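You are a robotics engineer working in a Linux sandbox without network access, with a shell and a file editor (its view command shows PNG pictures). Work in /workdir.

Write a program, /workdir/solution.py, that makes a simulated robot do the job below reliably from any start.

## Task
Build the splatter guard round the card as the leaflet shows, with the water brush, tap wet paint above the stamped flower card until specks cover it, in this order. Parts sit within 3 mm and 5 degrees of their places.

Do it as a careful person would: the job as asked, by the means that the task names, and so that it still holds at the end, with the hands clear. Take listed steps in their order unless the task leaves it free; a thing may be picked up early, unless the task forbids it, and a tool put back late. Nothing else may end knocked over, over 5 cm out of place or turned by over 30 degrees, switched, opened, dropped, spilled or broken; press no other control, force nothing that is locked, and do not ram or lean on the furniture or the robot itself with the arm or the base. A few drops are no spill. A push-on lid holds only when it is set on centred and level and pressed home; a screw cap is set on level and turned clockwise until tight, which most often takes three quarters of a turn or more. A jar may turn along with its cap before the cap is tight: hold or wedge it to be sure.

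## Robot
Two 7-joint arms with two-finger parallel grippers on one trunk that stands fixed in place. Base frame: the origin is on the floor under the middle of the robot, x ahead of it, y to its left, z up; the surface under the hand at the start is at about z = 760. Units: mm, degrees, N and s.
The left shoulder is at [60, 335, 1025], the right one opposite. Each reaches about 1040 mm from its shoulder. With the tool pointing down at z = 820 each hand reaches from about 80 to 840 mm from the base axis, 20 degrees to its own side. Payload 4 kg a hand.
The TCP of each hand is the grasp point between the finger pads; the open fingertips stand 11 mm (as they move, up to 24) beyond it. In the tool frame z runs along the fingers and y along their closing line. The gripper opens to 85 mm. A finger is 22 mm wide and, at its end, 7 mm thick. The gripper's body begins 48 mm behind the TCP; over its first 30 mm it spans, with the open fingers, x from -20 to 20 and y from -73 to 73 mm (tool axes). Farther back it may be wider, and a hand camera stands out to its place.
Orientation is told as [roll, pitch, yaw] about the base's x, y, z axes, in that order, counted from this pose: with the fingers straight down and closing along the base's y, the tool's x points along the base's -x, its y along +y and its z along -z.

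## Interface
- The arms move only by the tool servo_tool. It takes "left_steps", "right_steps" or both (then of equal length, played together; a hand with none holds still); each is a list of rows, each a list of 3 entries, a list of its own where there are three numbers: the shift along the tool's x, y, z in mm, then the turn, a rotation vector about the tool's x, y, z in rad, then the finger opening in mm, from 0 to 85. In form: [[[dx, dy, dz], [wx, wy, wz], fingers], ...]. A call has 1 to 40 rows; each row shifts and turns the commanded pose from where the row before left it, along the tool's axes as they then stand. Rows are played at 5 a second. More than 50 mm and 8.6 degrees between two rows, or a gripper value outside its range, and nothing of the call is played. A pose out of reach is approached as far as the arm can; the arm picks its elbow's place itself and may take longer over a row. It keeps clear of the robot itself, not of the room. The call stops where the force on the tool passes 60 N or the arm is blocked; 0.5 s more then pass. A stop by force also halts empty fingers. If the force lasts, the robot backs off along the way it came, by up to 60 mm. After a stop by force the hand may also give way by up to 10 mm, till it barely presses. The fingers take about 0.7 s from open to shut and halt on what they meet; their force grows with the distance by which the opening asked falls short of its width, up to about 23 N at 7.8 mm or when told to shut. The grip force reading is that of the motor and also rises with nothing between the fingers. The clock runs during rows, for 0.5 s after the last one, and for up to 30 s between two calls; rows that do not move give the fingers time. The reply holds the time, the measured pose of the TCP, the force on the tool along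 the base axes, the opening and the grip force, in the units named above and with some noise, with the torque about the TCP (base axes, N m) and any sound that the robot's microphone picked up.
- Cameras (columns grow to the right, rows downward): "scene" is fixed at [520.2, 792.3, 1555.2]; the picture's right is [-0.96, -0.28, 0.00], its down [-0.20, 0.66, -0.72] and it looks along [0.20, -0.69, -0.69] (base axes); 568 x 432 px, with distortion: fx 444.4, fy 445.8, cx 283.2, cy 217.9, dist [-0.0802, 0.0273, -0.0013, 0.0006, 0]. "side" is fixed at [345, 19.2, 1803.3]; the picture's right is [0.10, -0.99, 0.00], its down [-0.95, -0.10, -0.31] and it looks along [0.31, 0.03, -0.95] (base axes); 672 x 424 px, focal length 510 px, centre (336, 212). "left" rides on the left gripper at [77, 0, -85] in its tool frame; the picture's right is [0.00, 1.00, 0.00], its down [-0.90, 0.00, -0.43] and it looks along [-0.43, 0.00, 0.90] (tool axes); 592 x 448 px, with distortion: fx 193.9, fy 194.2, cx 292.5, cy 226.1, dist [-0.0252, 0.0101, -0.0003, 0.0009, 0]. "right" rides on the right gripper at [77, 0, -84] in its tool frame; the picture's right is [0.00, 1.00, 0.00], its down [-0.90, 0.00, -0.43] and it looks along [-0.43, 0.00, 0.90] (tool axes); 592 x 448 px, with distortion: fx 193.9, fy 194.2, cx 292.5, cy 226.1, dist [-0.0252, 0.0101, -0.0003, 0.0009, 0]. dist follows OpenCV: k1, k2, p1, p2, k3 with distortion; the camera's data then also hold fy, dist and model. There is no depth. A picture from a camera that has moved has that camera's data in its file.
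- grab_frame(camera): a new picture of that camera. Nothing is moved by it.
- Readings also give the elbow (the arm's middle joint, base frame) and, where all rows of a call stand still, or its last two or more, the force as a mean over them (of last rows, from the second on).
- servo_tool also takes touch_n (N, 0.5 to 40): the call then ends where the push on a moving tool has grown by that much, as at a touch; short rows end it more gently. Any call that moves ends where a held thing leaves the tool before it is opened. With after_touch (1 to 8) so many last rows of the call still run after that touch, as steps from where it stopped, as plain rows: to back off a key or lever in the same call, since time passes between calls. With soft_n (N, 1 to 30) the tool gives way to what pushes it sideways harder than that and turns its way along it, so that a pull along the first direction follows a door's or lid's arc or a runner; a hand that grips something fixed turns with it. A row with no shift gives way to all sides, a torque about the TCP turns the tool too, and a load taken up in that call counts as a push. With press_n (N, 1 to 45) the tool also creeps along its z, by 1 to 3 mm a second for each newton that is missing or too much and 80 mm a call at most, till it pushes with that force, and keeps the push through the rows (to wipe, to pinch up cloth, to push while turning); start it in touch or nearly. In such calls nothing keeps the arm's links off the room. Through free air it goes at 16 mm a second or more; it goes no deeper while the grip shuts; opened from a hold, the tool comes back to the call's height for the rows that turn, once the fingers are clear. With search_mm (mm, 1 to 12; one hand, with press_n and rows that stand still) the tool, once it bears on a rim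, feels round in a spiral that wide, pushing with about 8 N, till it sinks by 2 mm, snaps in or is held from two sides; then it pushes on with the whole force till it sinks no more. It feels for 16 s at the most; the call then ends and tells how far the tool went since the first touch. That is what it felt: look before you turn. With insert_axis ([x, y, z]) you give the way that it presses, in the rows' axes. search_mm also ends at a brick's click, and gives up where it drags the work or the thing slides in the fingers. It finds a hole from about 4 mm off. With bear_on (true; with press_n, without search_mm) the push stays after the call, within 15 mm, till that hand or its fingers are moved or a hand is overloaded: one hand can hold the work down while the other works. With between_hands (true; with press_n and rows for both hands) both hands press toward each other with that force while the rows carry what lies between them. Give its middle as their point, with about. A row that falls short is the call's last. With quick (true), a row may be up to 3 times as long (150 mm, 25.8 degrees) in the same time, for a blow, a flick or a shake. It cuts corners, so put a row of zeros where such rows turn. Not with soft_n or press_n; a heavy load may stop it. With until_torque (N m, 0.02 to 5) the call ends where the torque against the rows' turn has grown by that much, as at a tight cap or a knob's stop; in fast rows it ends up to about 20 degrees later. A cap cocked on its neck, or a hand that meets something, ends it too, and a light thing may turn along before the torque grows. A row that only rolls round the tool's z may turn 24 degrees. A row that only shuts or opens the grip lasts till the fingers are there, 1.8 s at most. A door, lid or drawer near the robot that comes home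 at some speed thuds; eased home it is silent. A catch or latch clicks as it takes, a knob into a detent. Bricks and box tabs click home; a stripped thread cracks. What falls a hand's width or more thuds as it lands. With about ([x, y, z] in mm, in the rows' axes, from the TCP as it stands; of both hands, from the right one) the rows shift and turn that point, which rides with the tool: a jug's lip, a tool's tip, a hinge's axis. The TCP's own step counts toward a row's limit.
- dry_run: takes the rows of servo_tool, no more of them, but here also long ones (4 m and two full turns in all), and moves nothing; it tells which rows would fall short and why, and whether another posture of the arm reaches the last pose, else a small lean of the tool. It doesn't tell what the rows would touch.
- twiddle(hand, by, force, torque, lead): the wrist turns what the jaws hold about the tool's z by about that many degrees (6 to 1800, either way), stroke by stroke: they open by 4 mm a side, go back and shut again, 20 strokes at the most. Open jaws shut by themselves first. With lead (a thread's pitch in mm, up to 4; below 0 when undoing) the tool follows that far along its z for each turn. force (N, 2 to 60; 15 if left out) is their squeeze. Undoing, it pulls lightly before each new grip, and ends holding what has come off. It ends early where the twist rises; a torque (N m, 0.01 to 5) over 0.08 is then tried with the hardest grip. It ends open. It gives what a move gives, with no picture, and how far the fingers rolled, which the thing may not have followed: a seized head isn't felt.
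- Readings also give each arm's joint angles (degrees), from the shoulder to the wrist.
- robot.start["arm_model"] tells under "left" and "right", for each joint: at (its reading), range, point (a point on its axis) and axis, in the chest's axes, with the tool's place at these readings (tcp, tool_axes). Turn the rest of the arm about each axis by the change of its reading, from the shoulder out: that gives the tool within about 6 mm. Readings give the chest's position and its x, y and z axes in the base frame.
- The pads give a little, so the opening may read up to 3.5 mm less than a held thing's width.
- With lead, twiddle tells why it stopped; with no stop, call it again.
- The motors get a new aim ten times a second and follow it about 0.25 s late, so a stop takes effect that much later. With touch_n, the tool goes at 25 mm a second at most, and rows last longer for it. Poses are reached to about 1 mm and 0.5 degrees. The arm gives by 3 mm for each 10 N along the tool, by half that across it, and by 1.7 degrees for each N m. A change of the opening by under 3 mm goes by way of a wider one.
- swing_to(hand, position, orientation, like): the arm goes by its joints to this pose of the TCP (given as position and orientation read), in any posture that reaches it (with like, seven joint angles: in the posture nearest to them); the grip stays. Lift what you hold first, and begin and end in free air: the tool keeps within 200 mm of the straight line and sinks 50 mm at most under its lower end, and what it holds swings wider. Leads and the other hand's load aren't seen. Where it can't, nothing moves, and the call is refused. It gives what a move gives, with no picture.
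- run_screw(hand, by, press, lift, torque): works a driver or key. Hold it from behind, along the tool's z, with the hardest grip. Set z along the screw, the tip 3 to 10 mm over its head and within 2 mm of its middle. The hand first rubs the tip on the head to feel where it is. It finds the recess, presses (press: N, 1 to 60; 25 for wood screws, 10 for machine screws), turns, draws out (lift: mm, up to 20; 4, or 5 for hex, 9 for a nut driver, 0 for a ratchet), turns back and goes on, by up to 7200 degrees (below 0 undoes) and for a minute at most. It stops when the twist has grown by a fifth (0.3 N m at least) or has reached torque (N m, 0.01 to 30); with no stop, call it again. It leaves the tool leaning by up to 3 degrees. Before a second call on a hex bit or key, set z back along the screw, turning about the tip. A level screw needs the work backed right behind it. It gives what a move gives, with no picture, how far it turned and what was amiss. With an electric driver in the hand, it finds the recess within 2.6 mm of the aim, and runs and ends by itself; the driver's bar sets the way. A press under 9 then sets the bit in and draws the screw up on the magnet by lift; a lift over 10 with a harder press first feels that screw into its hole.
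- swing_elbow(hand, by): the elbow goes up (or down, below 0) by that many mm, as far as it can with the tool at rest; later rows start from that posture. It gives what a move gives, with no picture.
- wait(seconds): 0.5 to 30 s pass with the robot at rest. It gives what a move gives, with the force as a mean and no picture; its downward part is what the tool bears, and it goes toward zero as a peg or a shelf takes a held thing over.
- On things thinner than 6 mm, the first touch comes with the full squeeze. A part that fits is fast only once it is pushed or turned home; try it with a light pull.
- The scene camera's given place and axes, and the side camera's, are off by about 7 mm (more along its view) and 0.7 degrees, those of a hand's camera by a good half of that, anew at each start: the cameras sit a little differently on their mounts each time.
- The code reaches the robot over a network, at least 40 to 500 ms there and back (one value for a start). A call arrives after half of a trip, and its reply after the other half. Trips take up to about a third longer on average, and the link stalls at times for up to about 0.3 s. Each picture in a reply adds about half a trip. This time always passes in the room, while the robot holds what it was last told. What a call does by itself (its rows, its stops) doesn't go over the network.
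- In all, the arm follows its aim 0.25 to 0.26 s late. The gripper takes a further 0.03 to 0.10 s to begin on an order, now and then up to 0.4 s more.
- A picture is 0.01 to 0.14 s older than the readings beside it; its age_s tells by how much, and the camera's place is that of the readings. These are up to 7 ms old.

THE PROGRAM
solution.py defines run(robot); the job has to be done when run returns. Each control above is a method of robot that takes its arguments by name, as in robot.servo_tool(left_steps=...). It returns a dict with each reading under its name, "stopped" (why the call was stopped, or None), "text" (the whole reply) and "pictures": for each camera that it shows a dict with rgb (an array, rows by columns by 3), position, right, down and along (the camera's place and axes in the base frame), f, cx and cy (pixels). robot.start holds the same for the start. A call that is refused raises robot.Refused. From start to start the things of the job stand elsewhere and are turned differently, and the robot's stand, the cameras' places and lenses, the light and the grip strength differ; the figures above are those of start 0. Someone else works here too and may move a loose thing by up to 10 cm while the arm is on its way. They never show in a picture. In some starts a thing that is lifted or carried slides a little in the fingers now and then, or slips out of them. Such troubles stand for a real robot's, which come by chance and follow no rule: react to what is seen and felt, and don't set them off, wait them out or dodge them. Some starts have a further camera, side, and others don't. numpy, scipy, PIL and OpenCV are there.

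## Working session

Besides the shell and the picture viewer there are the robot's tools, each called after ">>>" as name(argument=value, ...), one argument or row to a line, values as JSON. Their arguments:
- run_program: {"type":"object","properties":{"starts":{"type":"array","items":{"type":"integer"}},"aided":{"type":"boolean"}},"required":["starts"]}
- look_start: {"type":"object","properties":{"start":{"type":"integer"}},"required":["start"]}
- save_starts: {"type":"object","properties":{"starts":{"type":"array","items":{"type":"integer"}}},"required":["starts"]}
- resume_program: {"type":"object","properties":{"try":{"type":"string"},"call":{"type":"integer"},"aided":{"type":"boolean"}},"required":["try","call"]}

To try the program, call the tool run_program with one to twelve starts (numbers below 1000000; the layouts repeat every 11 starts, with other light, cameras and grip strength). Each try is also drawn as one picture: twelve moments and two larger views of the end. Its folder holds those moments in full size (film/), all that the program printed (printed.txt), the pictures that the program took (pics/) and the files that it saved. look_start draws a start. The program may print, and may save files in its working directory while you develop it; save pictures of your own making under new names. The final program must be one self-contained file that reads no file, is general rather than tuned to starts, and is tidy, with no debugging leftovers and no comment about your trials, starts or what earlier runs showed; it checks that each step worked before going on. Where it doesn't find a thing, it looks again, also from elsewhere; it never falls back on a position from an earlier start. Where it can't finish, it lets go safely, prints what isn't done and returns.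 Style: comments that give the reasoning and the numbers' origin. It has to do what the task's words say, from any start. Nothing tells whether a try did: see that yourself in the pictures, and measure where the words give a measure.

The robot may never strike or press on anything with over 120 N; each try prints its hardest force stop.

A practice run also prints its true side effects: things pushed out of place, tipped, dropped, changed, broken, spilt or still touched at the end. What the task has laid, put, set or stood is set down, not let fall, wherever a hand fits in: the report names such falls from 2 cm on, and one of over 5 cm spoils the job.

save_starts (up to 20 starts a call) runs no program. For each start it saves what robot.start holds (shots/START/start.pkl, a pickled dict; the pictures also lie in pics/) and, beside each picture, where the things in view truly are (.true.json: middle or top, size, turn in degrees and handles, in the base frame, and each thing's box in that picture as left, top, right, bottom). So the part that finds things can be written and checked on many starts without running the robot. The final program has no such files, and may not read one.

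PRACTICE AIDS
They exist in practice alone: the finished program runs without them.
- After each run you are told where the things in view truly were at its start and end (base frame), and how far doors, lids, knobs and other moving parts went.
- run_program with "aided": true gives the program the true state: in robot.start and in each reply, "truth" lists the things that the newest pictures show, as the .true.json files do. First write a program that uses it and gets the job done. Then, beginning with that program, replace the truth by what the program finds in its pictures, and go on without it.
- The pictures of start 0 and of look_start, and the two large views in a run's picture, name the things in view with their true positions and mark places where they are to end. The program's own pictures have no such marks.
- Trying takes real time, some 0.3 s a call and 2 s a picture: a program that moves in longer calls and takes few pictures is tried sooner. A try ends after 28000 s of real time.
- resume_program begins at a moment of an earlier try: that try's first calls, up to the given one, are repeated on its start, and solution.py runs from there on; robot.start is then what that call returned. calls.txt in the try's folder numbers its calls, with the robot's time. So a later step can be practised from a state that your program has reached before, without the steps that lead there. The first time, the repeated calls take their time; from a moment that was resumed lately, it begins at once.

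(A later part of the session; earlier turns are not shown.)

```bash
cd /workdir; cat dev/t_noz.py; cat dev/main_b.py dev/main_c.py dev/devkit.py dev/ed.py dev/l.sh
```

```text
exec(open('/workdir/dev/common.py').read())
import re
d,E=state('/workdir/runs/059_start17/load_213.state'); L=open('runs/060_start17/log.txt').read()
ns=[int(x) for x in re.findall(r'#(\d+) pic right.*\n(?:  refit.*\n)+  nozzle',L)]; rows=[]; rng=np.random.default_rng(0); res=collections.defaultdict(list)
for n in ns:
    p=pic('060',n,E); tr={t['name']:np.array(t['centre']) for t in p.truth}
    b,f=tr['water brush'],tr['water brush tuft']; H=readpose(p.read,'left')
    x=unit(f-b); y=unit(H[:3,1]-x*(x@H[:3,1])); T=pose(b,np.column_stack([x,y,np.cross(x,y)]))
    G=np.stack(np.meshgrid(np.arange(30,125,.2),[0],np.arange(-7,7,.2),indexing='ij'),-1)[:,0].transpose(1,0,2)
    rows.append((255*np.clip(sample(p.map('balanced'),p.project(apply(T,G)))/255,0,1)**.6).astype(np.uint8)[...,::-1].copy())
    for dz in (-2.5,-1.5,0,1.5,2.5):
        xs=np.arange(-25,25,.5)
        for name,aft,lat in (('old',5,[0]),('long',10,[0]),('lat',5,[-2,-1,0,1,2]),('longlat',9,[-2,-1,0,1,2])):
            line=apply(T,np.outer(93.5+xs,X)[:,None,None]+np.outer(np.array(lat)+dz,Z)[:,None]+np.outer(np.arange(-11,aft)+.5,X))
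            red=sample(p.map('log'),p.project(line))[...,0]
            for nm,rise in ((name,red[...,11:].mean(2)-red[...,:11].mean(2)),(name+'abs',red[...,11:].mean(2)-2*red[...,:11].mean(2))):
                rise=rise.max(1); res[nm].append((xs[rise.argmax()],rise[abs(xs)<3].max()-rise[abs(xs)>7].max()))
for k,v in res.items(): v=np.array(v); print(k,(abs(v[:,0])>2.5).sum(),np.median(v[:,0]),np.percentile(v[:,1],[0,5,50]))
show(rows,3)
import traceback
def run(robot):
    j=Painter(Spy(robot))
    try:
        if robot.start['t']>1: restore(j,'/workdir/runs/053_start17/top_138.state')
        else: j.survey()
        j.build(); save(j,'built'); j.paint(); j.build()
    except Exception: log(traceback.format_exc())
import traceback
def run(robot):
    j=Painter(Spy(robot)); restore(j,'/workdir/runs/054_start17/load_208.state'); j.mishaps=20; j.light=11.65
    try: j.spatter(); save(j,'put'); j.put_back(level(610,66,769.5,180)); j.build()
    except Exception: log(traceback.format_exc())

# ==== development only ====
import pickle, time, os
np.set_printoptions(precision=2, suppress=True, linewidth=200)
_LOG = open('log.txt', 'w', buffering=1)
def log(*a):
    print(*[np.round(x, 2) if isinstance(x, float) else x for x in a], file=_LOG)
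def brief(T):
    return f"{np.round(T[:3,3],1)} rpy{np.round(Rotation.from_matrix(T[:3,:3]).as_euler('xyz',degrees=True),1)}"
class Spy:
    """logs calls, keeps pictures and the newest truth"""
    def __init__(s, robot):
        s.r, s.start, s.Refused, s.n, s.truth = robot, robot.start, robot.Refused, 0, robot.start.get('truth')
        s.seen = {}; s.read = robot.start; s.c0 = time.process_time()
    def __getattr__(s, name):
        def call(**kw):
            cpu = time.process_time() - s.c0
            r = getattr(s.r, name)(**kw); s.n += 1
            s.truth = r.get('truth', s.truth)
            for nm in {t['name'] for t in s.truth or []}: s.seen[nm]=[t for t in s.truth if t['name']==nm]
            if 't' in r:
                s.read = r
                hs = [h for h in OTHER if h + '_steps' in kw or kw.get('hand') == h] or ['left']
                extra = {k: str(v)[:75 if k=='stopped' else 200] for k, v in r.items() if not k.startswith(('stopped in', 'left_', 'right_', 'chest', 'left joints', 'right joints')) and k not in ('text', 't', 'truth', 'pictures') and v}
                log(f"#{s.n+BASE} t{r['t']}", name if name != 'servo_tool' else '', *[f"{h[0].upper()}{len(kw.get(h+'_steps',[]))} {r[h+'_position']} F{r[h+'_force']} w{r[h+'_gripper_width']}" + (f" q{np.round(r[h+'_joint angles']).astype(int).tolist()} e{r[h+'_elbow'][2]:.0f}" if len(kw.get(h+'_steps',[]))>7 and 'touch_n' not in kw else '') for h in hs], {k: (np.round(np.array(v,float),2).tolist()) for k, v in kw.items() if 'steps' not in k and k!='hand'} or '', extra or '', f'cpu{cpu:.1f}' if cpu > 1 else '')
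            elif name == 'grab_frame':
                pickle.dump(dict(r, read={k: v for k, v in s.read.items() if k not in ('pictures', 'truth')}), open(f'p{s.n+BASE:03d}.pkl', 'wb'))
                log(f"#{s.n+BASE} pic {kw['camera']}", f'cpu{cpu:.1f}' if cpu > 1 else '')
            elif 'fall short' in r['text']: log(f'#{s.n}', r['text'])
            s.c0 = time.process_time()
            return r
        return call
    def true(s, word):
        return [(t['centre'], t.get('yaw'), t.get('tilt'), t.get('foot_top_z'), t.get('now')) for t in s.truth or [] if word in t['name']]
def save(s,name):
    ix=lambda t: None if t is None else s.things.index(t)
    pickle.dump(dict(eyes={h:(e.mount,e.gain) for h,e in s.eyes.items()},things=[dict(vars(t),shape=t.shape.name,grasp=t.grasp and tuple(t.grasp)) for t in s.things],
        refs={k:ix(v) for k,v in vars(s).items() if isinstance(v,Thing)},placed={k:ix(t) for k,t in s.placed.items()},
        rest={k:v for k,v in vars(s).items() if k not in ('robot','last','eyes','things','placed') and not isinstance(v,Thing)},read={k:v for k,v in s.last.items() if k not in('pictures','truth')}),open(f'{name}_{s.robot.n+BASE}.state','wb')); log('SAVED',name,'call',s.robot.n+BASE)
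def restore(s,f):
    global BASE
    BASE=int(f.split('_')[-1][:-6])
    d=pickle.load(open(f,'rb')); sh={x.name:x for x in globals().values() if isinstance(x,Shape)}
    for h,e in s.eyes.items(): e.mount,e.gain=d['eyes'][h]
    for v in d['things']:
        t=s.add(None,None); vars(t).update(v,shape=sh[v['shape']],grasp=v['grasp'] and Grasp(*v['grasp']))
    vars(s).update(d['rest']); vars(s).update({k:s.things[i] for k,i in d['refs'].items()}); s.placed={k:s.things[i] for k,i in d['placed'].items()}
BASE=0
def true_error(s,name):
    tr=getattr(s.robot,'seen',{}); w={POST:'post',SHORT:'short',LONG:'long',BRACE:'brace',ROD:'rod'}[STEPS[name][0]]
    r=tr.get('green guard rail'); c=[t for k,v in tr.items() if w in k for t in v]
    if not(r and c): return ''
    R=level(*r[0]['centre'][:2],777,r[0]['yaw']+90); e=[(apply(inv(R),t['centre'])-PLACES[name][:3,3]-[0,0,1.5*(w=='post')],t['yaw'],t.get('tilt')) for t in c]
    return *min(e,key=lambda x:np.linalg.norm(x[0])),r[0]['centre']
def true_brush(s):
    g=lambda n:[np.array(x['centre']) for x in s.robot.truth or [] if x['name']==n]
    b,f=g('water brush'),g('water brush tuft') or g('water brush head')
    if not(b and f): return ''
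    L=inv(s.where(s.brush)); return apply(L,b[0]),apply(L,f[0])
_OLD=np.zeros((0,3))
def log_specks(s,p,frame,pts,counts,shares):
    global _OLD
    now=apply(inv(frame),pts); new=[q for q in now if not len(_OLD) or np.linalg.norm(_OLD-q,axis=1).min()>1.5]; _OLD=np.vstack([_OLD,*new])
    G=apply(frame,plane_grid(np.arange(125,-125,-.4),np.arange(85,-85,-.4),0))
    cv2.imwrite(f'card{s.robot.n+BASE:03d}.png',np.clip(sample(p.map('balanced'),p.project(G),cv2.INTER_CUBIC),0,255).astype(np.uint8)[...,::-1])
    log('  specks',len(now),'new',len(new),'x',np.histogram(np.reshape(new,(-1,3))[:,0],12,(-102,102))[0],'y',np.histogram(np.reshape(new,(-1,3))[:,1],6,(-39,39))[0],'cells',counts.T.tolist(),'shares',(shares.T*9.9).astype(int).tolist())
def edit(p,*pairs):
    s=open(p).read()
    for a,b in zip(pairs[::2],pairs[1::2]):
        if isinstance(a,tuple): i=s.index(a[0]); a=s[i:s.index(a[1],i+1)] if a[1] else s[i:]
        assert s.count(a)==1,(a,s.count(a)); s=s.replace(a,b)
    open(p,'w').write(s)
#!/bin/sh
# last log, without plain calls
d=${D:-$(ls -d /workdir/runs/*/ | tail -1)}
grep -v "^#[0-9]* pic" $d/log.txt | grep "^[^#]\|stopped\|press_n\|sound\|reach\|short" | sed "s/'stopped': 'stopped in row \([0-9]*\) (\([a-z]*\) hand): the force on the tool changed[^']*'/touch row \1/" | cut -c1-${1:-230}
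```

```bash
cd /workdir; cat src/10_geom.py src/20_camera.py
```

```text
import collections
import contextlib
import functools
import itertools

import cv2
import numpy as np
from scipy import ndimage, optimize
from scipy.spatial.transform import Rotation

# ---------------------------------------------------------------- geometry
# Lengths are mm, angles degrees, poses 4 x 4 matrices in the base frame.

X, Y, Z = np.eye(3)


class Trouble(Exception):
    """A step did not work out; the text tells which."""


def unit(v):
    v = np.asarray(v, float)
    return v / np.maximum(np.linalg.norm(v, axis=-1, keepdims=True), 1e-12)


def pose(place=(0, 0, 0), axes=None):
    T = np.eye(4)
    T[:3, 3] = place
    if axes is not None:
        T[:3, :3] = axes
    return T


def shift(x=0.0, y=0.0, z=0.0):
    return pose((x, y, z))


def turn(axis, degrees):
    return pose(axes=Rotation.from_rotvec(unit(axis) * np.radians(degrees)).as_matrix())


def level(x, y, z, yaw):
    return shift(x, y, z) @ turn(Z, yaw)


def nudge(v):
    """The small motion with shift v[:3] and rotation vector v[3:] (degrees)."""
    return pose(v[:3], Rotation.from_rotvec(np.radians(v[3:6])).as_matrix())


def as_nudge(T):
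    return np.r_[T[:3, 3], np.degrees(Rotation.from_matrix(T[:3, :3]).as_rotvec())]


def inv(T):
    return pose(-T[:3, :3].T @ T[:3, 3], T[:3, :3].T)


def apply(T, points):
    return np.asarray(points, float) @ T[:3, :3].T + T[:3, 3]


def heading(v):
    return np.degrees(np.arctan2(v[1], v[0]))


def bearing(degrees):
    return np.array([np.cos(np.radians(degrees)), np.sin(np.radians(degrees)), 0.0])


def wrap(degrees, period=360.0):
    return (degrees + period / 2) % period - period / 2


def angle(a, b):
    return np.degrees(np.arccos(np.clip(unit(a) @ unit(b), -1, 1)))


def apart(A, B):
    """Distance and angle between two poses."""
    v = as_nudge(inv(A) @ B)
    return np.linalg.norm(v[:3]), np.linalg.norm(v[3:])


# A tool pose is told by its lean from straight down and its twist about the
# upright. Twist 0 has the camera on the far side, which is the middle of the
# last joint's range; moves that keep the twist continuous never wind it up.
DOWN = pose(axes=np.diag([1.0, -1.0, -1.0]))


def leaning(place, lean, twist):
    return shift(*place) @ nudge(np.r_[0, 0, 0, lean[0], lean[1], 0]) @ turn(Z, twist) @ DOWN


def tool(place, tilt=0.0, toward=0.0, twist=0.0):
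    """The pose whose fingers point `tilt` off straight down, to the heading `toward`."""
    return leaning(place, tilt * bearing(toward - 90), twist)


def lean_and_twist(T):
    lean = unit(np.cross(-Z, T[:3, 2])) * angle(-Z, T[:3, 2])
    upright = Rotation.from_rotvec(-np.radians(lean)).apply(T[:3, 0].copy())
    return lean[:2], heading(upright)


def jaws(place, along, closing):
    """The tool pose with the fingers along one direction, closing along another."""
    z = unit(along)
    y = unit(closing - z * (z @ closing))
    return pose(place, np.column_stack([np.cross(y, z), y, z]))


# ---------------------------------------------------------------- the hand's shape

TABLE = 760.0        # height of the table, as the task gives it
MAT = TABLE + 3      # top of the cutting mat
SHOULDER = {"left": np.array([60.0, 332.0, 1025.0]), "right": np.array([60.0, -332.0, 1025.0])}
WRIST = 310.0        # from the TCP back to the wrist's middle (arm model)
CAMERA = pose((76.8, 0, -85), np.array([[0, 1, 0], [-0.902, 0, -0.4317], [-0.4317, 0, 0.902]]).T)


def fingertip(opening):
    """How far the fingertips stand beyond the TCP: they swing on an arc from 11 to 24."""
    return float(np.interp(opening, [0, 28, 45, 59, 72, 85], [24.3, 23.5, 21.8, 19.3, 15.8, 11.0]))


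@functools.lru_cache(maxsize=None)
def hand_boxes(opening, slices=1):
    """Boxes (low corner, high corner) in the tool frame that enclose the hand.

    Pads and body follow the task's figures, the links and the rest the hand's
    outline in the other hand's camera. More slices follow the links more closely.
    """
    g, t = opening / 2, fingertip(opening)
    crank = np.radians(39 - 0.54 * opening)
    knuckle = np.array([30.6 + 31.7 * np.cos(crank), -83.5 + 31.7 * np.sin(crank)])
    side = [((-11, g, t - 38), (11, g + 7, t)), ((-8, g + 7, t - 40), (8, g + 12.5, t - 7))]
    for a, b, half in (((g + 7.5, t - 44.5), (g + 25.5, t - 51), 13.5), ((g + 25.5, t - 51), knuckle, 13.5),
                       ((13.2, -77.5), (g + 7.5, t - 44.5), 19.5)):
        joints = np.linspace(a, b, slices + 1)
        side += [((-half, *(np.minimum(p, q) - 5.5)), (half, *(np.maximum(p, q) + 5.5))) for p, q in zip(joints, joints[1:])]
    boxes = side + [((x0, -y1, z0), (x1, -y0, z1)) for (x0, y0, z0), (x1, y1, z1) in side]
    return np.array(boxes + [((-20, -knuckle[0] - 5.5, -100), (20, knuckle[0] + 5.5, -63)),
                             ((-38, -38, -240), (38, 38, -80)),
                             ((-47, -47, -355), (47, 47, -240)),
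                             ((-56, -16, -125), (-35, 16, -78)),
                             ((35, -48, -180), (86, 48, -128)),
                             ((60, -16, -120), (100, 16, -79))], float)


def finger_boxes(opening):
    """The part of the hand that its own camera sees."""
    return hand_boxes(opening, 4)[:-5]


def ray_hits(origin, points, boxes, short=0.0):
    """Which lines of sight from origin to the points enter a box over `short` before they end."""
    d = points - origin
    length = np.linalg.norm(d, axis=-1)
    enter, leave = -np.inf, np.inf
    for k in range(3):
        rate = 1 / np.where(np.abs(d[:, k]) < 1e-9, 1e-9, d[:, k])
        a, b = np.outer(boxes[:, 0, k] - origin[k], rate), np.outer(boxes[:, 1, k] - origin[k], rate)
        enter, leave = np.maximum(enter, np.minimum(a, b)), np.minimum(leave, np.maximum(a, b))
    return ((enter < leave) & (leave > 0) & (enter * length < length - short)).any(0)


# ---------------------------------------------------------------- pictures

class Eye:
    """What has been learnt about one hand's camera in this run."""

    def __init__(self):
        self.mount = np.eye(4)      # from its stated place to its true one
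        self.gain = np.ones(3, np.float32)      # undoes its colour cast
        self.hand_masks = {}

    def balance(self, pictures):
        """Table and mat are grey and fill most of these pictures, so their median is the cast."""
        logs = np.concatenate([np.log(p.rgb[::4, ::4].reshape(-1, 3) + 1) for p in pictures])
        logs = logs[(logs.min(1) > np.log(70)) & (logs.max(1) < np.log(235))]
        tint = logs - logs.mean(1, keepdims=True)
        cast = np.median(tint, 0)
        cast = np.median(tint[np.linalg.norm(tint - cast, axis=1) < 0.1], 0)
        self.gain = np.exp(-cast).astype(np.float32)


def stated_camera(data):
    axes = np.column_stack([data["right"], data["down"], data["along"]])
    return pose(data["position"], Rotation.from_matrix(axes).as_matrix())


class Picture:
    def __init__(self, data, eye, opening, hands=(), stated=None):
        self.eye, self.opening = eye, opening
        self.hands = list(hands)        # (pose, boxes) of each hand at that moment: they hide things
        self.rgb = np.ascontiguousarray(data["rgb"], np.float32)
        self.maps = {}
        self.stated = stated_camera(data) if stated is None else stated
        self.focal = np.array([data["f"], data.get("fy", data["f"])])
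        self.centre = np.array([data["cx"], data["cy"]]) - 0.5      # stated from the corner of pixel 0
        self.dist = np.asarray(data.get("dist", np.zeros(5)), float)

    @property
    def camera(self):
        return self.stated @ self.eye.mount

    @property
    def place(self):
        return self.camera[:3, 3]

    def distort(self, x, y):
        k1, k2, p1, p2, k3 = self.dist
        r = np.minimum(x * x + y * y, 6.0)
        return np.stack([x * k + 2 * p1 * x * y + p2 * (r + 2 * x * x),
                         y * k + 2 * p2 * x * y + p1 * (r + 2 * y * y)], -1)

    def project(self, points, camera=None):
        p = apply(inv(self.camera if camera is None else camera), points)
        depth = np.maximum(p[..., 2], 1.0)
        x, y = np.clip(p[..., 0] / depth, -4, 4), np.clip(p[..., 1] / depth, -4, 4)
        return self.distort(x, y) * self.focal + self.centre

    def rays(self, pixels, camera=None):
        want = (np.asarray(pixels, float) - self.centre) / self.focal
        xy = want.copy()
        for _ in range(5):
            xy += want - self.distort(xy[..., 0], xy[..., 1])
        axes = (self.camera if camera is None else camera)[:3, :3]
        return unit(np.concatenate([xy, np.ones_like(xy[..., :1])], -1)) @ axes.T

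    def map(self, name):
        """A derived image by its name in MAPS, made once."""
        if name not in self.maps:
            self.maps[name] = np.ascontiguousarray(MAPS[name](self), np.float32)
        return self.maps[name]

    def hand_mask(self):
        """The pixels that the camera's own hand may cover."""
        key = round(self.opening / 2)
        if key not in self.eye.hand_masks:
            rows, cols = self.rgb.shape[:2]
            grid = np.stack(np.meshgrid(np.arange(0.5, cols, 2), np.arange(0.5, rows, 2)), -1)
            camera = CAMERA @ self.eye.mount
            far = camera[:3, 3] + 400 * self.rays(grid.reshape(-1, 2), camera)
            boxes = finger_boxes(self.opening) + np.array([[-2.5], [2.5]])
            mask = ray_hits(camera[:3, 3], far, boxes).reshape(grid.shape[:2]).astype(np.uint8)
            self.eye.hand_masks[key] = cv2.resize(mask, (cols, rows), interpolation=cv2.INTER_NEAREST) > 0
        return self.eye.hand_masks[key]

    def shows(self, pixels):
        """Which pixels lie in the picture and clear of the hand."""
        rows, cols = self.rgb.shape[:2]
        u, v = np.rint(pixels[..., 0]).astype(int), np.rint(pixels[..., 1]).astype(int)
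        inside = (u > 1) & (v > 1) & (u < cols - 2) & (v < rows - 2)
        return inside & ~self.hand_mask()[np.clip(v, 0, rows - 1), np.clip(u, 0, cols - 1)]


def ramp(value, low, high):
    return np.clip((value - low) / (high - low), 0, 1)


def hollow(image, width):
    """How far each pixel lies under its surroundings, for spots and lines narrower than `width` pixels."""
    return cv2.morphologyEx(image, cv2.MORPH_BLACKHAT, np.ones((width, width), np.uint8))


# Colours are told by log ratios, which shade and exposure hardly change.
# warm (red over blue): wood and board 0.5 to 0.9, card 0.2, table 0, panels about -0.2.
# green (over the mean of red and blue): rail and knobs over 0.2, pink paint far below 0.
MAPS = {
    "balanced": lambda p: p.rgb * p.eye.gain,
    "log": lambda p: np.log(cv2.GaussianBlur(p.map("balanced"), (0, 0), 0.7) + 6),
    "light": lambda p: p.map("log").mean(2),
    "warm": lambda p: p.map("log") @ np.float32([1, 0, -1]),
    "green": lambda p: p.map("log") @ np.float32([-0.5, 1, -0.5]),
    "channels": lambda p: cv2.GaussianBlur(p.map("balanced"), (0, 0), 0.5) @ np.float32(
        [[0.3, 0.9, -0.6], [0.5, 0, 1.2], [0.2, -0.9, -0.6]]),
    "wood": lambda p: ramp(p.map("warm") + 0.2 * ramp(p.rgb[..., 0], 235, 250), 0.25, 0.45)     # glare clips the red
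    * ramp(p.map("green"), 0.3, 0.2) * ramp(p.map("green"), -0.15, -0.05),
    "teal": lambda p: ramp(p.map("green") - 0.5 * p.map("warm"), 0.2, 0.33) * ramp(p.map("green"), 0.08, 0.14),
    "crimson": lambda p: ramp(p.map("green"), -0.05, -0.15),
    "dark": lambda p: ramp(hollow(p.map("light"), 19), 0.2, 0.55),
    "fair": lambda p: (1 - p.map("dark")) * ramp(hollow(-p.map("light"), 19), -0.3, 0.25),
    "any": lambda p: np.ones(p.rgb.shape[:2]),
}


def sample(image, pixels, how=cv2.INTER_LINEAR):
    """The image's values at any array of pixel places."""
    flat = np.asarray(pixels, np.float32).reshape(-1, 2)
    padded = np.zeros((len(flat) // 1024 + 1, 1024, 2), np.float32)     # remap takes maps under 32767 a side
    padded.reshape(-1, 2)[:len(flat)] = flat
    out = cv2.remap(image, padded, None, how, borderMode=cv2.BORDER_REPLICATE)
    return out.reshape(-1, *image.shape[2:])[:len(flat)].reshape(*np.shape(pixels)[:-1], *image.shape[2:])


def plane_grid(xs, ys, z):
    return np.stack(np.meshgrid(xs, ys, [z], indexing="ij"), -1)[:, :, 0]


def meet(origins, rays, weights):
    """The points nearest to bundles of rays; the arrays run over views, then points."""
    across = (np.eye(3) - rays[..., :, None] * rays[..., None, :]) * weights[..., None, None]
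    pull = (across @ origins[:, None, :, None]).sum(0)
    return np.linalg.solve(across.sum(0) + 1e-9 * np.eye(3), pull)[..., 0]


# ---------------------------------------------------------------- camera calibration
# A hand camera sits some 4 mm off its stated place, and the joints of the
# guard have under 1 mm of play. The mount is found by asking that marks on the
# table, seen from several sides, stay in one place.

def track_marks(pictures, marks, reach, unique):
    """Match a level patch round each mark from the first picture into the others."""
    half = 12 if unique else 8
    patch = plane_grid(np.arange(-half, half + 1), np.arange(-half, half + 1), 0)
    span = np.arange(-half - reach, half + reach + 1)
    window = plane_grid(span, span, 0)
    pixels = np.zeros((len(pictures), len(marks), 2))
    seen = np.zeros(pixels.shape[:2], bool)
    pixels[0], seen[0] = pictures[0].project(marks), True
    templates = sample(pictures[0].rgb.mean(2), pictures[0].project(marks[:, None, None] + patch), cv2.INTER_CUBIC)
    for k, picture in enumerate(pictures[1:], 1):
        at = picture.project(marks[:, None, None] + window)
        windows = sample(picture.rgb.mean(2), at, cv2.INTER_CUBIC)
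        clear = picture.shows(at[:, reach:-reach:4, reach:-reach:4]).all((1, 2))
        offsets = np.zeros_like(marks)
        for i in np.flatnonzero(clear):
            c = cv2.matchTemplate(windows[i], templates[i], cv2.TM_CCOEFF_NORMED)
            a, b = np.unravel_index(c.argmax(), c.shape)
            if c[a, b] < 0.8 or not (0 < a < 2 * reach and 0 < b < 2 * reach):
                continue
            if unique:      # the mat's grid repeats, so a wide search needs a peak that stands alone
                rest = c.copy()
                rest[max(a - 4, 0):a + 5, max(b - 4, 0):b + 5] = -1
                if 1 - rest.max() < 1.5 * (1 - c[a, b]) + 0.03:
                    continue
            n = c[a - 1:a + 2, b - 1:b + 2].astype(float)
            mixed = (n[0, 0] + n[2, 2] - n[0, 2] - n[2, 0]) / 4
            bend = -np.array([[n[0, 1] - 2 * n[1, 1] + n[2, 1], mixed], [mixed, n[1, 0] - 2 * n[1, 1] + n[1, 2]]])
            if np.linalg.eigvalsh(bend)[0] > 0.012:
                step = np.linalg.solve(bend, [(n[2, 1] - n[0, 1]) / 2, (n[1, 2] - n[1, 0]) / 2])
                offsets[i, :2], seen[k, i] = np.array([a, b]) - reach + step, True
        pixels[k] = picture.project(marks + offsets)
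    keep = seen.sum(0) >= 3
    return pixels[:, keep], seen[:, keep]


def calibrate(pictures, middle):
    """Set the camera's mount; returns the number of marks that agree and their misfit in pixels."""
    eye = pictures[0].eye
    span = np.arange(-220, 221)
    grid = plane_grid(middle[0] + span, middle[1] + span, MAT)
    at = pictures[0].project(grid)
    views = sum(p.shows(p.project(grid[::4, ::4])).astype(np.uint8) for p in pictures)
    usable = pictures[0].shows(at) & (cv2.resize(views, grid.shape[1::-1]) >= 3)
    usable = cv2.erode(usable.astype(np.uint8), np.ones((21, 21), np.uint8))
    plan = cv2.GaussianBlur(np.sqrt(sample(pictures[0].rgb.mean(2), at)), (0, 0), 1.2)
    corners = cv2.goodFeaturesToTrack(plan, 400, 0.002, 9, mask=usable, blockSize=7)
    if corners is None:
        return 0, np.inf
    corners = corners[:, 0].astype(int)
    marks = grid[corners[:, 1], corners[:, 0]]

    def misfit(v):
        cameras = [p.stated @ nudge(v) for p in pictures]
        rays = np.array([r @ c[:3, :3].T for r, c in zip(own_rays, cameras)])
        points = meet(np.array([c[:3, 3] for c in cameras]), rays, seen.astype(float))
        return (np.array([p.project(points, c) for p, c in zip(pictures, cameras)]) - pixels) * seen[..., None], points[:, 2]

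    def residuals(v):       # most marks lie on the mat, which steadies the scale
        off, heights = misfit(v)
        return np.r_[off[seen].ravel(), 0.1 * (heights - MAT), scale * v / spread]

    v = np.zeros(6)
    spread = np.array([3, 3, 7, 0.3, 0.3, 0.3])      # the stated size of the mount's error
    for reach, unique, scale in ((24, True, 1.0), (4, False, 0.3), (2, False, 0.2)):
        eye.mount = nudge(v)
        pixels, seen = track_marks(pictures, marks, reach, unique)
        if seen.shape[1] < 4:
            return 0, np.inf
        own_rays = [p.rays(q, np.eye(4)) for p, q in zip(pictures, pixels)]
        for loss in ("soft_l1", "cauchy"):
            v = optimize.least_squares(residuals, v, loss=loss, f_scale=scale, x_scale=spread, max_nfev=25).x
    eye.mount = nudge(v)
    eye.hand_masks.clear()
    worst = np.linalg.norm(misfit(v)[0], axis=2).max(0)
    return int((worst < 0.7).sum()), float(np.median(worst))
```

```bash
cd /workdir; cat src/30_shape.py src/35_search.py src/40_parts.py src/45_rests.py
```

```text
# ---------------------------------------------------------------- shapes and their fit to pictures

PLAIN, OUTLINE, DARK = range(3)     # an edge shows anyhow; only as an outline; as the lip of a dark gap


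class Shape:
    """A thing as solid boxes (for clearance and hiding) and points along its edges (for fitting)."""

    def __init__(self, name, colour, spacing):
        self.name, self.colour, self.spacing = name, colour, spacing
        self.boxes = np.zeros((0, 2, 3))
        self.cores = np.zeros((0, 2, 3))        # boxes that lie wholly inside it
        self.edges = np.zeros((0, 13))          # point, direction, normals of the two faces, kind
        self.spots = []                         # (colour, points) that tell it from things of like outline

    def skin(self):
        return skin(self.boxes)

    def line(self, a, b, face, other, kind=PLAIN):
        """For a DARK edge, `face` is the lit face and `other` looks into the gap."""
        a, b = np.array(a, float), np.array(b, float)
        n = max(2, int(np.linalg.norm(b - a) / self.spacing + 0.43))
        rows = [np.r_[a + f * (b - a), unit(b - a), face, other, kind] for f in (np.arange(n) + 0.7) / (n + 0.4)]
        self.edges = np.vstack([self.edges, rows])
        return self

    def spot(self, colour, *points):
        self.spots.append((colour, np.array(points, float)))
        return self

    def solid(self, low, high, inset=(0.05, 0.05, 0.05)):
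        low, high = np.minimum(low, high), np.maximum(low, high)
        self.boxes = np.concatenate([self.boxes, [[low, high]]])
        self.cores = np.concatenate([self.cores, [[low + inset, high - inset]]])
        return self

    def prism(self, corners, z0, z1, axes=np.eye(3), kind=PLAIN):
        """The edges of a counter-clockwise polygon drawn out along the third of `axes`."""
        u, v, w = np.array(axes, float)
        ring = [x * u + y * v for x, y in corners]
        normals = [unit(np.cross(b - a, np.cross(u, v))) for a, b in zip(ring, ring[1:] + ring[:1])]
        for i, (a, b) in enumerate(zip(ring, ring[1:] + ring[:1])):
            self.line(a + z1 * w, b + z1 * w, w, normals[i], kind)
            self.line(a + z0 * w, b + z0 * w, -w, normals[i], kind)
            if np.cross(normals[i - 1], normals[i]) @ np.cross(u, v) > 0 and z1 - z0 > 2:
                self.line(a + z0 * w, a + z1 * w, normals[i - 1], normals[i], kind)
        return self

    def block(self, low, high):
        (x0, y0, z0), (x1, y1, z1) = low, high
        return self.solid(low, high).prism([(x0, y0), (x1, y0), (x1, y1), (x0, y1)], z0, z1)

    def rim(self, centre, axis, radius, of="end", n=12):
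        """The round edge of an end, of a hole, or of a collar where a barrel turns dark."""
        axis = np.array(axis, float)
        u = np.roll(axis, 1)
        for a in np.arange(n) * 2 * np.pi / n:
            out = np.cos(a) * u + np.sin(a) * np.cross(axis, u)
            faces = {"end": (*axis, *out, PLAIN), "hole": (*axis, *-out, DARK), "collar": (*out, *axis, DARK)}[of]
            self.edges = np.vstack([self.edges, np.r_[centre + radius * out, np.cross(axis, out), faces]])
        return self

    def barrel(self, axis, start, end, radius, end_radius=None):
        """A round part on one of the shape's own axes."""
        end_radius = radius if end_radius is None else end_radius
        u, v = np.roll(axis, 1), np.roll(axis, 2)
        for a in np.arange(16) * np.pi / 8:
            left, out, right = (np.cos(b) * u + np.sin(b) * v for b in (a - np.pi / 16, a, a + np.pi / 16))
            self.line(start * axis + radius * out, end * axis + end_radius * out, left, right, OUTLINE)
        wide = max(radius, end_radius)
        inset = (wide - 0.68 * min(radius, end_radius)) * (u + v) + 0.05
        return self.solid(start * axis - wide * (u + v), end * axis + wide * (u + v), inset)

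    def square_hole(self, x, y, z, half):
        for u in (X, Y, -X, -Y):
            middle, along = np.array([x, y, z]) + half * u, half * np.cross(Z, u)
            self.line(middle - along, middle, Z, -u, DARK).line(middle, middle + along, Z, -u, DARK)
        return self


def skin(boxes, spacing=6.0):
    """Points all over the faces of some boxes."""
    points = []
    for low, high in boxes:
        lines = [np.linspace(a, b, int(np.ceil((b - a) / spacing)) + 1) for a, b in zip(low, high)]
        for k in range(3):
            face = [line[[0, -1]] if i == k else line for i, line in enumerate(lines)]
            points.append(np.stack(np.meshgrid(*face), -1).reshape(-1, 3))
    return np.unique(np.vstack(points).round(1), axis=0)


def edges_in_view(shape, T, picture, others=()):
    """The rows of shape.edges that the picture can show, and which of them are outline."""
    e = shape.edges
    origin = apply(inv(T), picture.place)
    toward = unit(origin - e[:, :3])
    first, second = (toward * e[:, 6:9]).sum(1), (toward * e[:, 9:12]).sum(1)
    outline = (first > 0) != (second > 0)
    # A crease beside a face seen almost edge-on melts into the outline next to it.
    crease = np.minimum(first, second) > 0.12
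    keep = np.choose(e[:, 12].astype(int), [outline | crease, outline, first > 0.25])
    keep[keep] = ~ray_hits(origin, e[keep, :3], shape.cores, 0.3)
    points = apply(T, e[:, :3])
    at = picture.project(points)
    keep &= (at > 3).all(1) & (at < np.array(picture.rgb.shape[1::-1]) - 4).all(1)
    for U, boxes in [*picture.hands, *others]:
        back = inv(U)
        keep[keep] = ~ray_hits(apply(back, picture.place), apply(back, points[keep]), boxes, 1.0)
    return e[keep], outline[keep] & (e[keep, 12] != DARK)


def find_edges(shape, T, picture, edges, outline, reach):
    """Search across each edge point, `reach` mm either way.

    Gives the offset found (pixels), its weight, and how the offset changes
    as the point moves (pixels per mm).
    """
    points = apply(T, edges[:, :3])
    at = picture.project(points)
    rates = np.stack([picture.project(points + d) - at for d in (X, Y, Z)], -1)
    dark = edges[:, 12] == DARK
    outward = (edges[:, 9:12] + edges[:, 6:9] * ~dark[:, None]) @ T[:3, :3].T
    along = np.einsum("nij,nj->ni", rates, edges[:, 3:6] @ T[:3, :3].T)
    across = unit(along)[:, ::-1] * [1, -1]
    across *= np.where(np.einsum("ni,nij,nj->n", across, rates, outward) < 0, -1, 1)[:, None]
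    rate = np.einsum("ni,nij->nj", across, rates)
    scale = np.linalg.norm(rate, axis=1)
    wide = np.maximum(reach * scale, 1.5)
    limit = np.ceil(min(wide.max(), 25)) + 2
    steps = np.arange(-limit, limit + 0.1, 0.5)
    line = at[:, None] + steps[:, None] * across[:, None]
    profile = sum(sample(picture.map("channels"), line + k * unit(along)[:, None], cv2.INTER_CUBIC) for k in (-1.2, 0, 1.2)) / 3
    slope = (profile[:, 2:] - profile[:, :-2]) / (profile[..., 0].mean(1)[:, None, None] + 25)
    strength = np.where(dark[:, None], np.maximum(-slope[..., 0], 0), np.linalg.norm(slope, axis=2))
    own = sample(picture.map(shape.colour), line)
    before, here, after = strength[:, 2:-4], strength[:, 3:-3], strength[:, 4:-2]
    inner, outer, steps = own[:, :-8], own[:, 8:], steps[4:-4]
    # An edge counts by its contrast, up to a point, and only with the thing's colour on its inner side.
    worth = ramp(here, 0.012, 0.05) * (0.6 + 0.4 * ramp(here, 0.05, 0.25)) * (here >= before) * (here > after) * inner
    choice = worth * (1 + outline[:, None] * (inner - outer)) * np.exp(-0.8 * (steps / wide[:, None]) ** 2)
    n, best = np.arange(len(at)), (choice * (np.abs(steps) <= wide[:, None])).argmax(1)
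    a, b, c = before[n, best], here[n, best], after[n, best]
    offset = steps[best] + np.clip(0.25 * (c - a) / np.maximum(2 * b - a - c, 1e-9), -0.5, 0.5)
    crowding = np.minimum(np.linalg.norm(along, axis=1) * shape.spacing / 2.5, 1)
    return offset, worth[n, best] * (np.abs(offset) <= wide + 0.5), rate, crowding


def fit(shape, T, pictures, freedom, reaches=(5, 3, 1.5, 1), others=(), axes=None):
    """Move the shape, or a rigid list of (shape, offset), from T onto its edges in the pictures.

    `freedom` holds how far T may be off: along three axes (mm) and about them
    (degrees); the base's axes unless others are given. Returns the pose and the
    share of the edge points in view that lie on an edge.
    """
    parts = shape if isinstance(shape, list) else [(shape, np.eye(4))]
    axes = np.eye(3) if axes is None else axes
    freedom = np.asarray(freedom, float)
    start, v = T, np.zeros(6)
    for reach in reaches:
        found = []
        for picture, (part, place) in itertools.product(pictures, parts):
            rest = [(T @ at, other.cores) for other, at in parts if at is not place]
            edges, outline = edges_in_view(part, T @ place, picture, [*others, *rest])
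            if len(edges) > 5:
                offset, worth, rate, crowding = find_edges(part, T @ place, picture, edges, outline, reach)
                lever = np.radians(np.cross(apply(place, edges[:, :3]) @ T[:3, :3].T, rate))
                found.append(np.column_stack([offset, worth, crowding, rate @ axes, lever @ axes]))
        if not found:
            return start, 0.0
        found = np.vstack(found)
        offset, worth, crowding, J = found[:, 0], found[:, 1], found[:, 2], found[:, 3:] * freedom
        wide = np.maximum(reach * np.linalg.norm(found[:, 3:6], axis=1), 1.5)
        step = np.zeros(6)
        for tight in (1.0, 0.6, 0.4, 0.3, 0.3):
            weight = 2 * worth * crowding / (1 + ((offset - J @ step) / (tight * wide)) ** 2) ** 2
            step = np.linalg.solve(J.T @ (J * weight[:, None]) + np.eye(6), J.T @ (weight * offset) - v)
        v += step
        move = nudge(np.r_[axes @ (v * freedom)[:3], axes @ (v * freedom)[3:]])
        T = pose(start[:3, 3] + move[:3, 3], move[:3, :3] @ start[:3, :3])
    on_edge = ramp(worth, 0.05, 0.4) * ramp(np.abs(offset - J @ step), 1.3, 0.7)
    return T, float(on_edge @ crowding / max(crowding.sum(), 12))


# ---------------------------------------------------------------- searching for things

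def layer(points):
    return 3 * np.rint(points[:, 2] / 3)


class Relief:
    """Where several pictures agree on an edge or a colour, in level layers over a part of the table.

    Each picture is laid onto each layer. Only what truly lies at that height
    comes to the same place from all sides, so shadows and print don't count.
    """

    HEADINGS = 8

    def __init__(self, pictures, low, high, step=2.0):
        self.pictures, self.step = pictures, step
        self.xs, self.ys = np.arange(low[0], high[0], step), np.arange(low[1], high[1], step)
        self.layers = {}

    def agreed(self, z, name, measure):
        if (z, name) not in self.layers:
            self.layers[z, name] = self.mean_view(z, name, measure)
        return self.layers[z, name]

    def mean_view(self, z, name, measure):
        grid = plane_grid(self.xs, self.ys, z)
        total, count = 0, 0
        for picture in self.pictures:
            at = picture.project(grid)
            # A flat line of sight smears the layer and is often blocked.
            steep = (picture.place[2] - z) / np.linalg.norm(grid - picture.place, axis=2)
            weight = (picture.shows(at) * ramp(steep, 0.25, 0.6)).astype(np.float32)
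            total, count = total + weight * measure(sample(picture.map(name), at)), count + weight
        return total / np.maximum(count, min(len(self.pictures), 3) / 1.5)

    def edges(self, z):
        def by_heading(plan):
            dx, dy = (cv2.Sobel(plan, -1, *order, scale=1 / 8) for order in ((0, 1), (1, 0)))
            xx, xy, yy = (dx * dx).mean(2), (dx * dy).mean(2), (dy * dy).mean(2)
            across = [np.sqrt(np.abs(s * s * xx - 2 * s * c * xy + c * c * yy))
                      for c, s, _ in np.float32([bearing(180 * k / self.HEADINGS) for k in range(self.HEADINGS)])]
            return np.array([ramp(a - 1.5 * across[k - self.HEADINGS // 2], 0.005, 0.04) for k, a in enumerate(across)])

        return self.agreed(z, "log", by_heading)

    def colour(self, z, name):
        return self.agreed(z, name, lambda plan: plan)

    def mean_at(self, layers, points):
        """For each place on the table, the mean of the layers at the points' offsets from it."""
        total = np.zeros((len(self.xs), len(self.ys)), np.float32)
        for plan, (i, j) in zip(layers, np.rint(points[:, :2] / self.step).astype(int)):
            there = plan[max(i, 0):i if i < 0 else None, max(j, 0):j if j < 0 else None]
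            total[max(-i, 0):, max(-j, 0):][:there.shape[0], :there.shape[1]] += there
        return total / len(points)

    def likeness(self, shape, T):
        """How well the shape, at the height and turn of T, fits each place."""
        e = shape.edges
        along, first, second = (e[:, k:k + 3] @ T[:3, :3].T for k in (3, 6, 9))
        on_top = np.choose(e[:, 12].astype(int), [np.maximum(first[:, 2], second[:, 2]) > 0.6,
                                                  first[:, 2] * second[:, 2] < 0, first[:, 2] > 0.6])
        chosen = np.flatnonzero(on_top & (np.abs(along[:, 2]) < 0.75))
        chosen = chosen[np.linspace(0, len(chosen) - 1, min(len(chosen), 48)).astype(int)]
        points = apply(T, e[chosen, :3])
        ways = np.rint(heading(along[chosen].T) * self.HEADINGS / 180).astype(int) % self.HEADINGS
        score = self.mean_at([self.edges(z)[k] ** 2 for z, k in zip(layer(points), ways)], points)
        for name, spots in shape.spots + [(shape.colour, 0.7 * e[chosen[::3], :3])] * (shape.colour != "any"):
            points = apply(T, spots)
            score *= self.mean_at([self.colour(z, name) for z in layer(points)], points) ** 2
        return score

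    def candidates(self, shape, rest, yaws, count):
        """The likeliest (score, pose) of a shape that rests as `rest` does, turned by one of the yaws."""
        best, which = 0, 0
        for yaw in yaws:
            score = self.likeness(shape, turn(Z, yaw) @ rest)
            best, which = np.maximum(best, score), np.where(score > best, yaw, which)
        peaks = np.argwhere((best == ndimage.maximum_filter(best, round(14 / self.step) | 1)) & (best > 0.02))
        peaks = peaks[np.argsort(-best[tuple(peaks.T)])[:count]]
        return [(float(best[i, j]), level(self.xs[i], self.ys[j], 0, which[i, j]) @ rest) for i, j in peaks]

# ---------------------------------------------------------------- the things, as measured

BOARD_TOP = TABLE + 9
SPAN = 80.0              # from the rail's middle to each post


def tenon_and_pin(s):
    return s.block((-4.9, -4.9, -40), (4.9, 4.9, -30)).barrel(Z, 30, 39, 4).barrel(Z, 39, 43, 4, 3).rim(43 * Z, Z, 3)


def post_shape():
    """28 square and 60 tall, a 3.6 groove down each side, a square tenon below, a pin on top."""
    s, half, lip = Shape("post", "wood", 4), 14, 1.8
    for u, v in ((X, Y), (Y, -X), (-X, -Y), (-Y, X)):
        s.solid(lip * (u + v) - 30 * Z, half * (u + v) + 29.4 * Z)
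        s.line(half * (u + v) - 30 * Z, half * (u + v) + 28 * Z, u, v)
        for a, b in ((u, v), (v, u)):
            s.line(half * a + lip * b - 30 * Z, half * a + lip * b + 28 * Z, a, -b, DARK)
            for z, up, out, gap in ((-30, -Z, half, lip), (29.6, Z, 13.7, 2.2)):      # the top edges are chamfered
                s.line(out * a + gap * b + z * Z, out * (a + b) + z * Z, up, a)
                s.line(6 * a + gap * b + z * Z, half * a + gap * b + z * Z, up, -b, DARK)
    return tenon_and_pin(s.solid((-5, -5, -30), (5, 5, 30)))


def board_shape():
    """The parts board: two post holders, slotted blocks for three panels, two cradles for the rod."""
    s = Shape("board", "wood", 7).block((-115, -115, -9), (115, 115, 0))
    for side in (1, -1):
        s.block((70 * side - 16, -34, 0), (70 * side + 16, -2, 12)).rim([70 * side, -18, 12], Z, 5.4, "hole")
        s.solid((60 * side - 4, -111, 0), (60 * side + 4, -90, 18), (1, 1, 5))
        for y in (100, 62, 24):
            s.solid((45 * side - 10, y - 9, 0), (45 * side + 10, y + 9, 14))
    return s


def long_panel_shape():
    """208 by 73; at +x a tongue that passes over the rail, near -x the notch for the rod."""
    outline = [(-104, -36.5), (96, -36.5), (96, -21.5), (104, -21.5), (104, 36.5),
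               (-64.2, 36.5), (-64.2, 18), (-75.2, 18), (-75.2, 36.5), (-104, 36.5)]
    s = Shape("long panel", "any", 5).prism(outline, -1.5, 1.5, (X, Z, Y))
    return s.solid((-104, -1.5, -36.5), (96, 1.5, 18)).solid((-64, -1.5, -21.5), (104, 1.5, 36.5)).solid((-104, -1.5, 17), (-75, 1.5, 36.5))


def palette_shape():
    """170 by 80, in four columns of wells. The tops of its walls are brighter than anything beside them."""
    s = Shape("palette", "any", 5).solid((-85, -40, -15), (85, 40, 0))
    for side in (1, -1):
        s.line((-81, 40 * side, 0), (81, 40 * side, 0), Z, side * Y, DARK)
        for x in (85, 43.5, 2, -39.5):
            s.line((x * side, -36, 0), (x * side, 36, 0), Z, side * X, DARK)
    return s.spot("crimson", (-33, 20, -11), (-35, 30, -10), (-10, 28, -10))


# The rail's frame is the guard's: on its top face, x away from the card, y along it.
RAIL = Shape("rail", "teal", 5).block((-14, -97, -14), (14, 97, 0)).square_hole(0, SPAN, 0, 5.1).square_hole(0, -SPAN, 0, 5.1)
POST = post_shape()
POST_ENDS = tenon_and_pin(Shape("post's ends", "wood", 2).solid((-14, -14, -29.9), (14, 14, 29.9)))
SHORT = Shape("short panel", "any", 4).block((-74.5, -1.5, -29.5), (74.5, 1.5, 29.5))
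LONG = long_panel_shape()
BRACE = Shape("brace", "wood", 5).block((-97, -12, -5), (97, 12, 5))
for end, face in itertools.product((SPAN, -SPAN), (Z, -Z)):
    BRACE.rim(end * X + 5 * face, face, 4.25, "hole")
ROD = Shape("rod", "any", 5).barrel(X, -92, 92, 5).barrel(X, 92, 104, 9).barrel(X, -104, -92, 9)
for end in (X, -X):
    ROD.rim(103.5 * end, end, 8.5).rim(92 * end, -end, 8.5)
ROD.spot("teal", 98 * X, -98 * X)
BRUSH = Shape("brush", "any", 4).barrel(X, -52, 62, 6.5).barrel(X, 62, 80, 6.5, 5).barrel(X, 80, 95, 5, 2)
BRUSH.rim(52 * X, X, 6.5, "collar", 32).rim(-52 * X, -X, 6, n=24)
BRUSH.spot("dark", 58 * X, 70 * X, 80 * X, 88 * X).spot("fair", -45 * X, -15 * X, 15 * X, 40 * X)
BOARD = board_shape()
CARD = Shape("card", "any", 6).block((-108, -44.5, -0.4), (108, 44.5, 0))
PALETTE = palette_shape()
JAR = Shape("jar", "any", 5).rim([0, 0, 82], Z, 29.6, n=36).solid((-35, -20, 0), (35, 20, 82)).solid((-20, -35, 0), (20, 35, 82)).solid((-29, -29, 0), (29, 29, 82))
# The leaflet stands just behind the rail and leans back by 17 degrees.
LEAFLET = Shape("leaflet", "any", 5).solid((0, -135, 0), (1, 295, 292))
BEHIND_RAIL = shift(23, 0, -14) @ turn(Y, 17)

# Where the leaflet has the parts, in the rail's frame.
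PLACES = {
    "left post": shift(0, SPAN, 30),
    "right post": shift(0, -SPAN, 30),
    "back": level(0, 0, 29.5, 90),
    "left side": shift(-110.3, SPAN, 22.5),
    "right side": shift(-110.3, -SPAN, 22.5),
    "top": level(0, 0, 65, 90),
    "bar": level(-180, 0, 45.5, 90),
}



# How each thing can rest: its pose over the floor, and the yaws to try, close enough
# that its far ends are off by 3 mm at most.
def rest(height, turned, period, step):
    return shift(z=height) @ turned, np.arange(0, period, step)


FLAT = np.eye(4)
RESTS = {
    RAIL: [rest(14, turn(Z, -90), 180, 3)],
    CARD: [rest(0.4, turn(Z, -90), 180, 3)],
    PALETTE: [rest(15, FLAT, 360, 3)],
    BOARD: [rest(9, FLAT, 360, 2)],
    JAR: [rest(0, FLAT, 1, 1)],
    BRUSH: [rest(6.5, FLAT, 360, 4)],
    ROD: [rest(9, FLAT, 180, 3)],
    BRACE: [rest(5, FLAT, 180, 3), rest(12, turn(X, 90), 180, 3)],
    SHORT: [rest(1.5, turn(X, 90), 180, 3)],
    LONG: [rest(1.5, turn(X, side), 360, 3) for side in (90, -90)],
    # A post stands on its tenon, lies on a face, or leans on something with either end up.
    POST: [rest(40, FLAT, 90, 10), rest(14, turn(Y, 90), 360, 10)]
          + [rest(height, turn(Y, tilt), 360, 10) for height, tilt in ((26, 68), (32, 55), (26, 112), (32, 125))],
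}
# The board's slots and cradles, where a part is looked for first.
RACK = {LONG: [shift(4, 100, 36.5), shift(4, 62, 36.5)], SHORT: [shift(0, 24, 29.5)], ROD: [shift(0, -100.5, 17)]}
```

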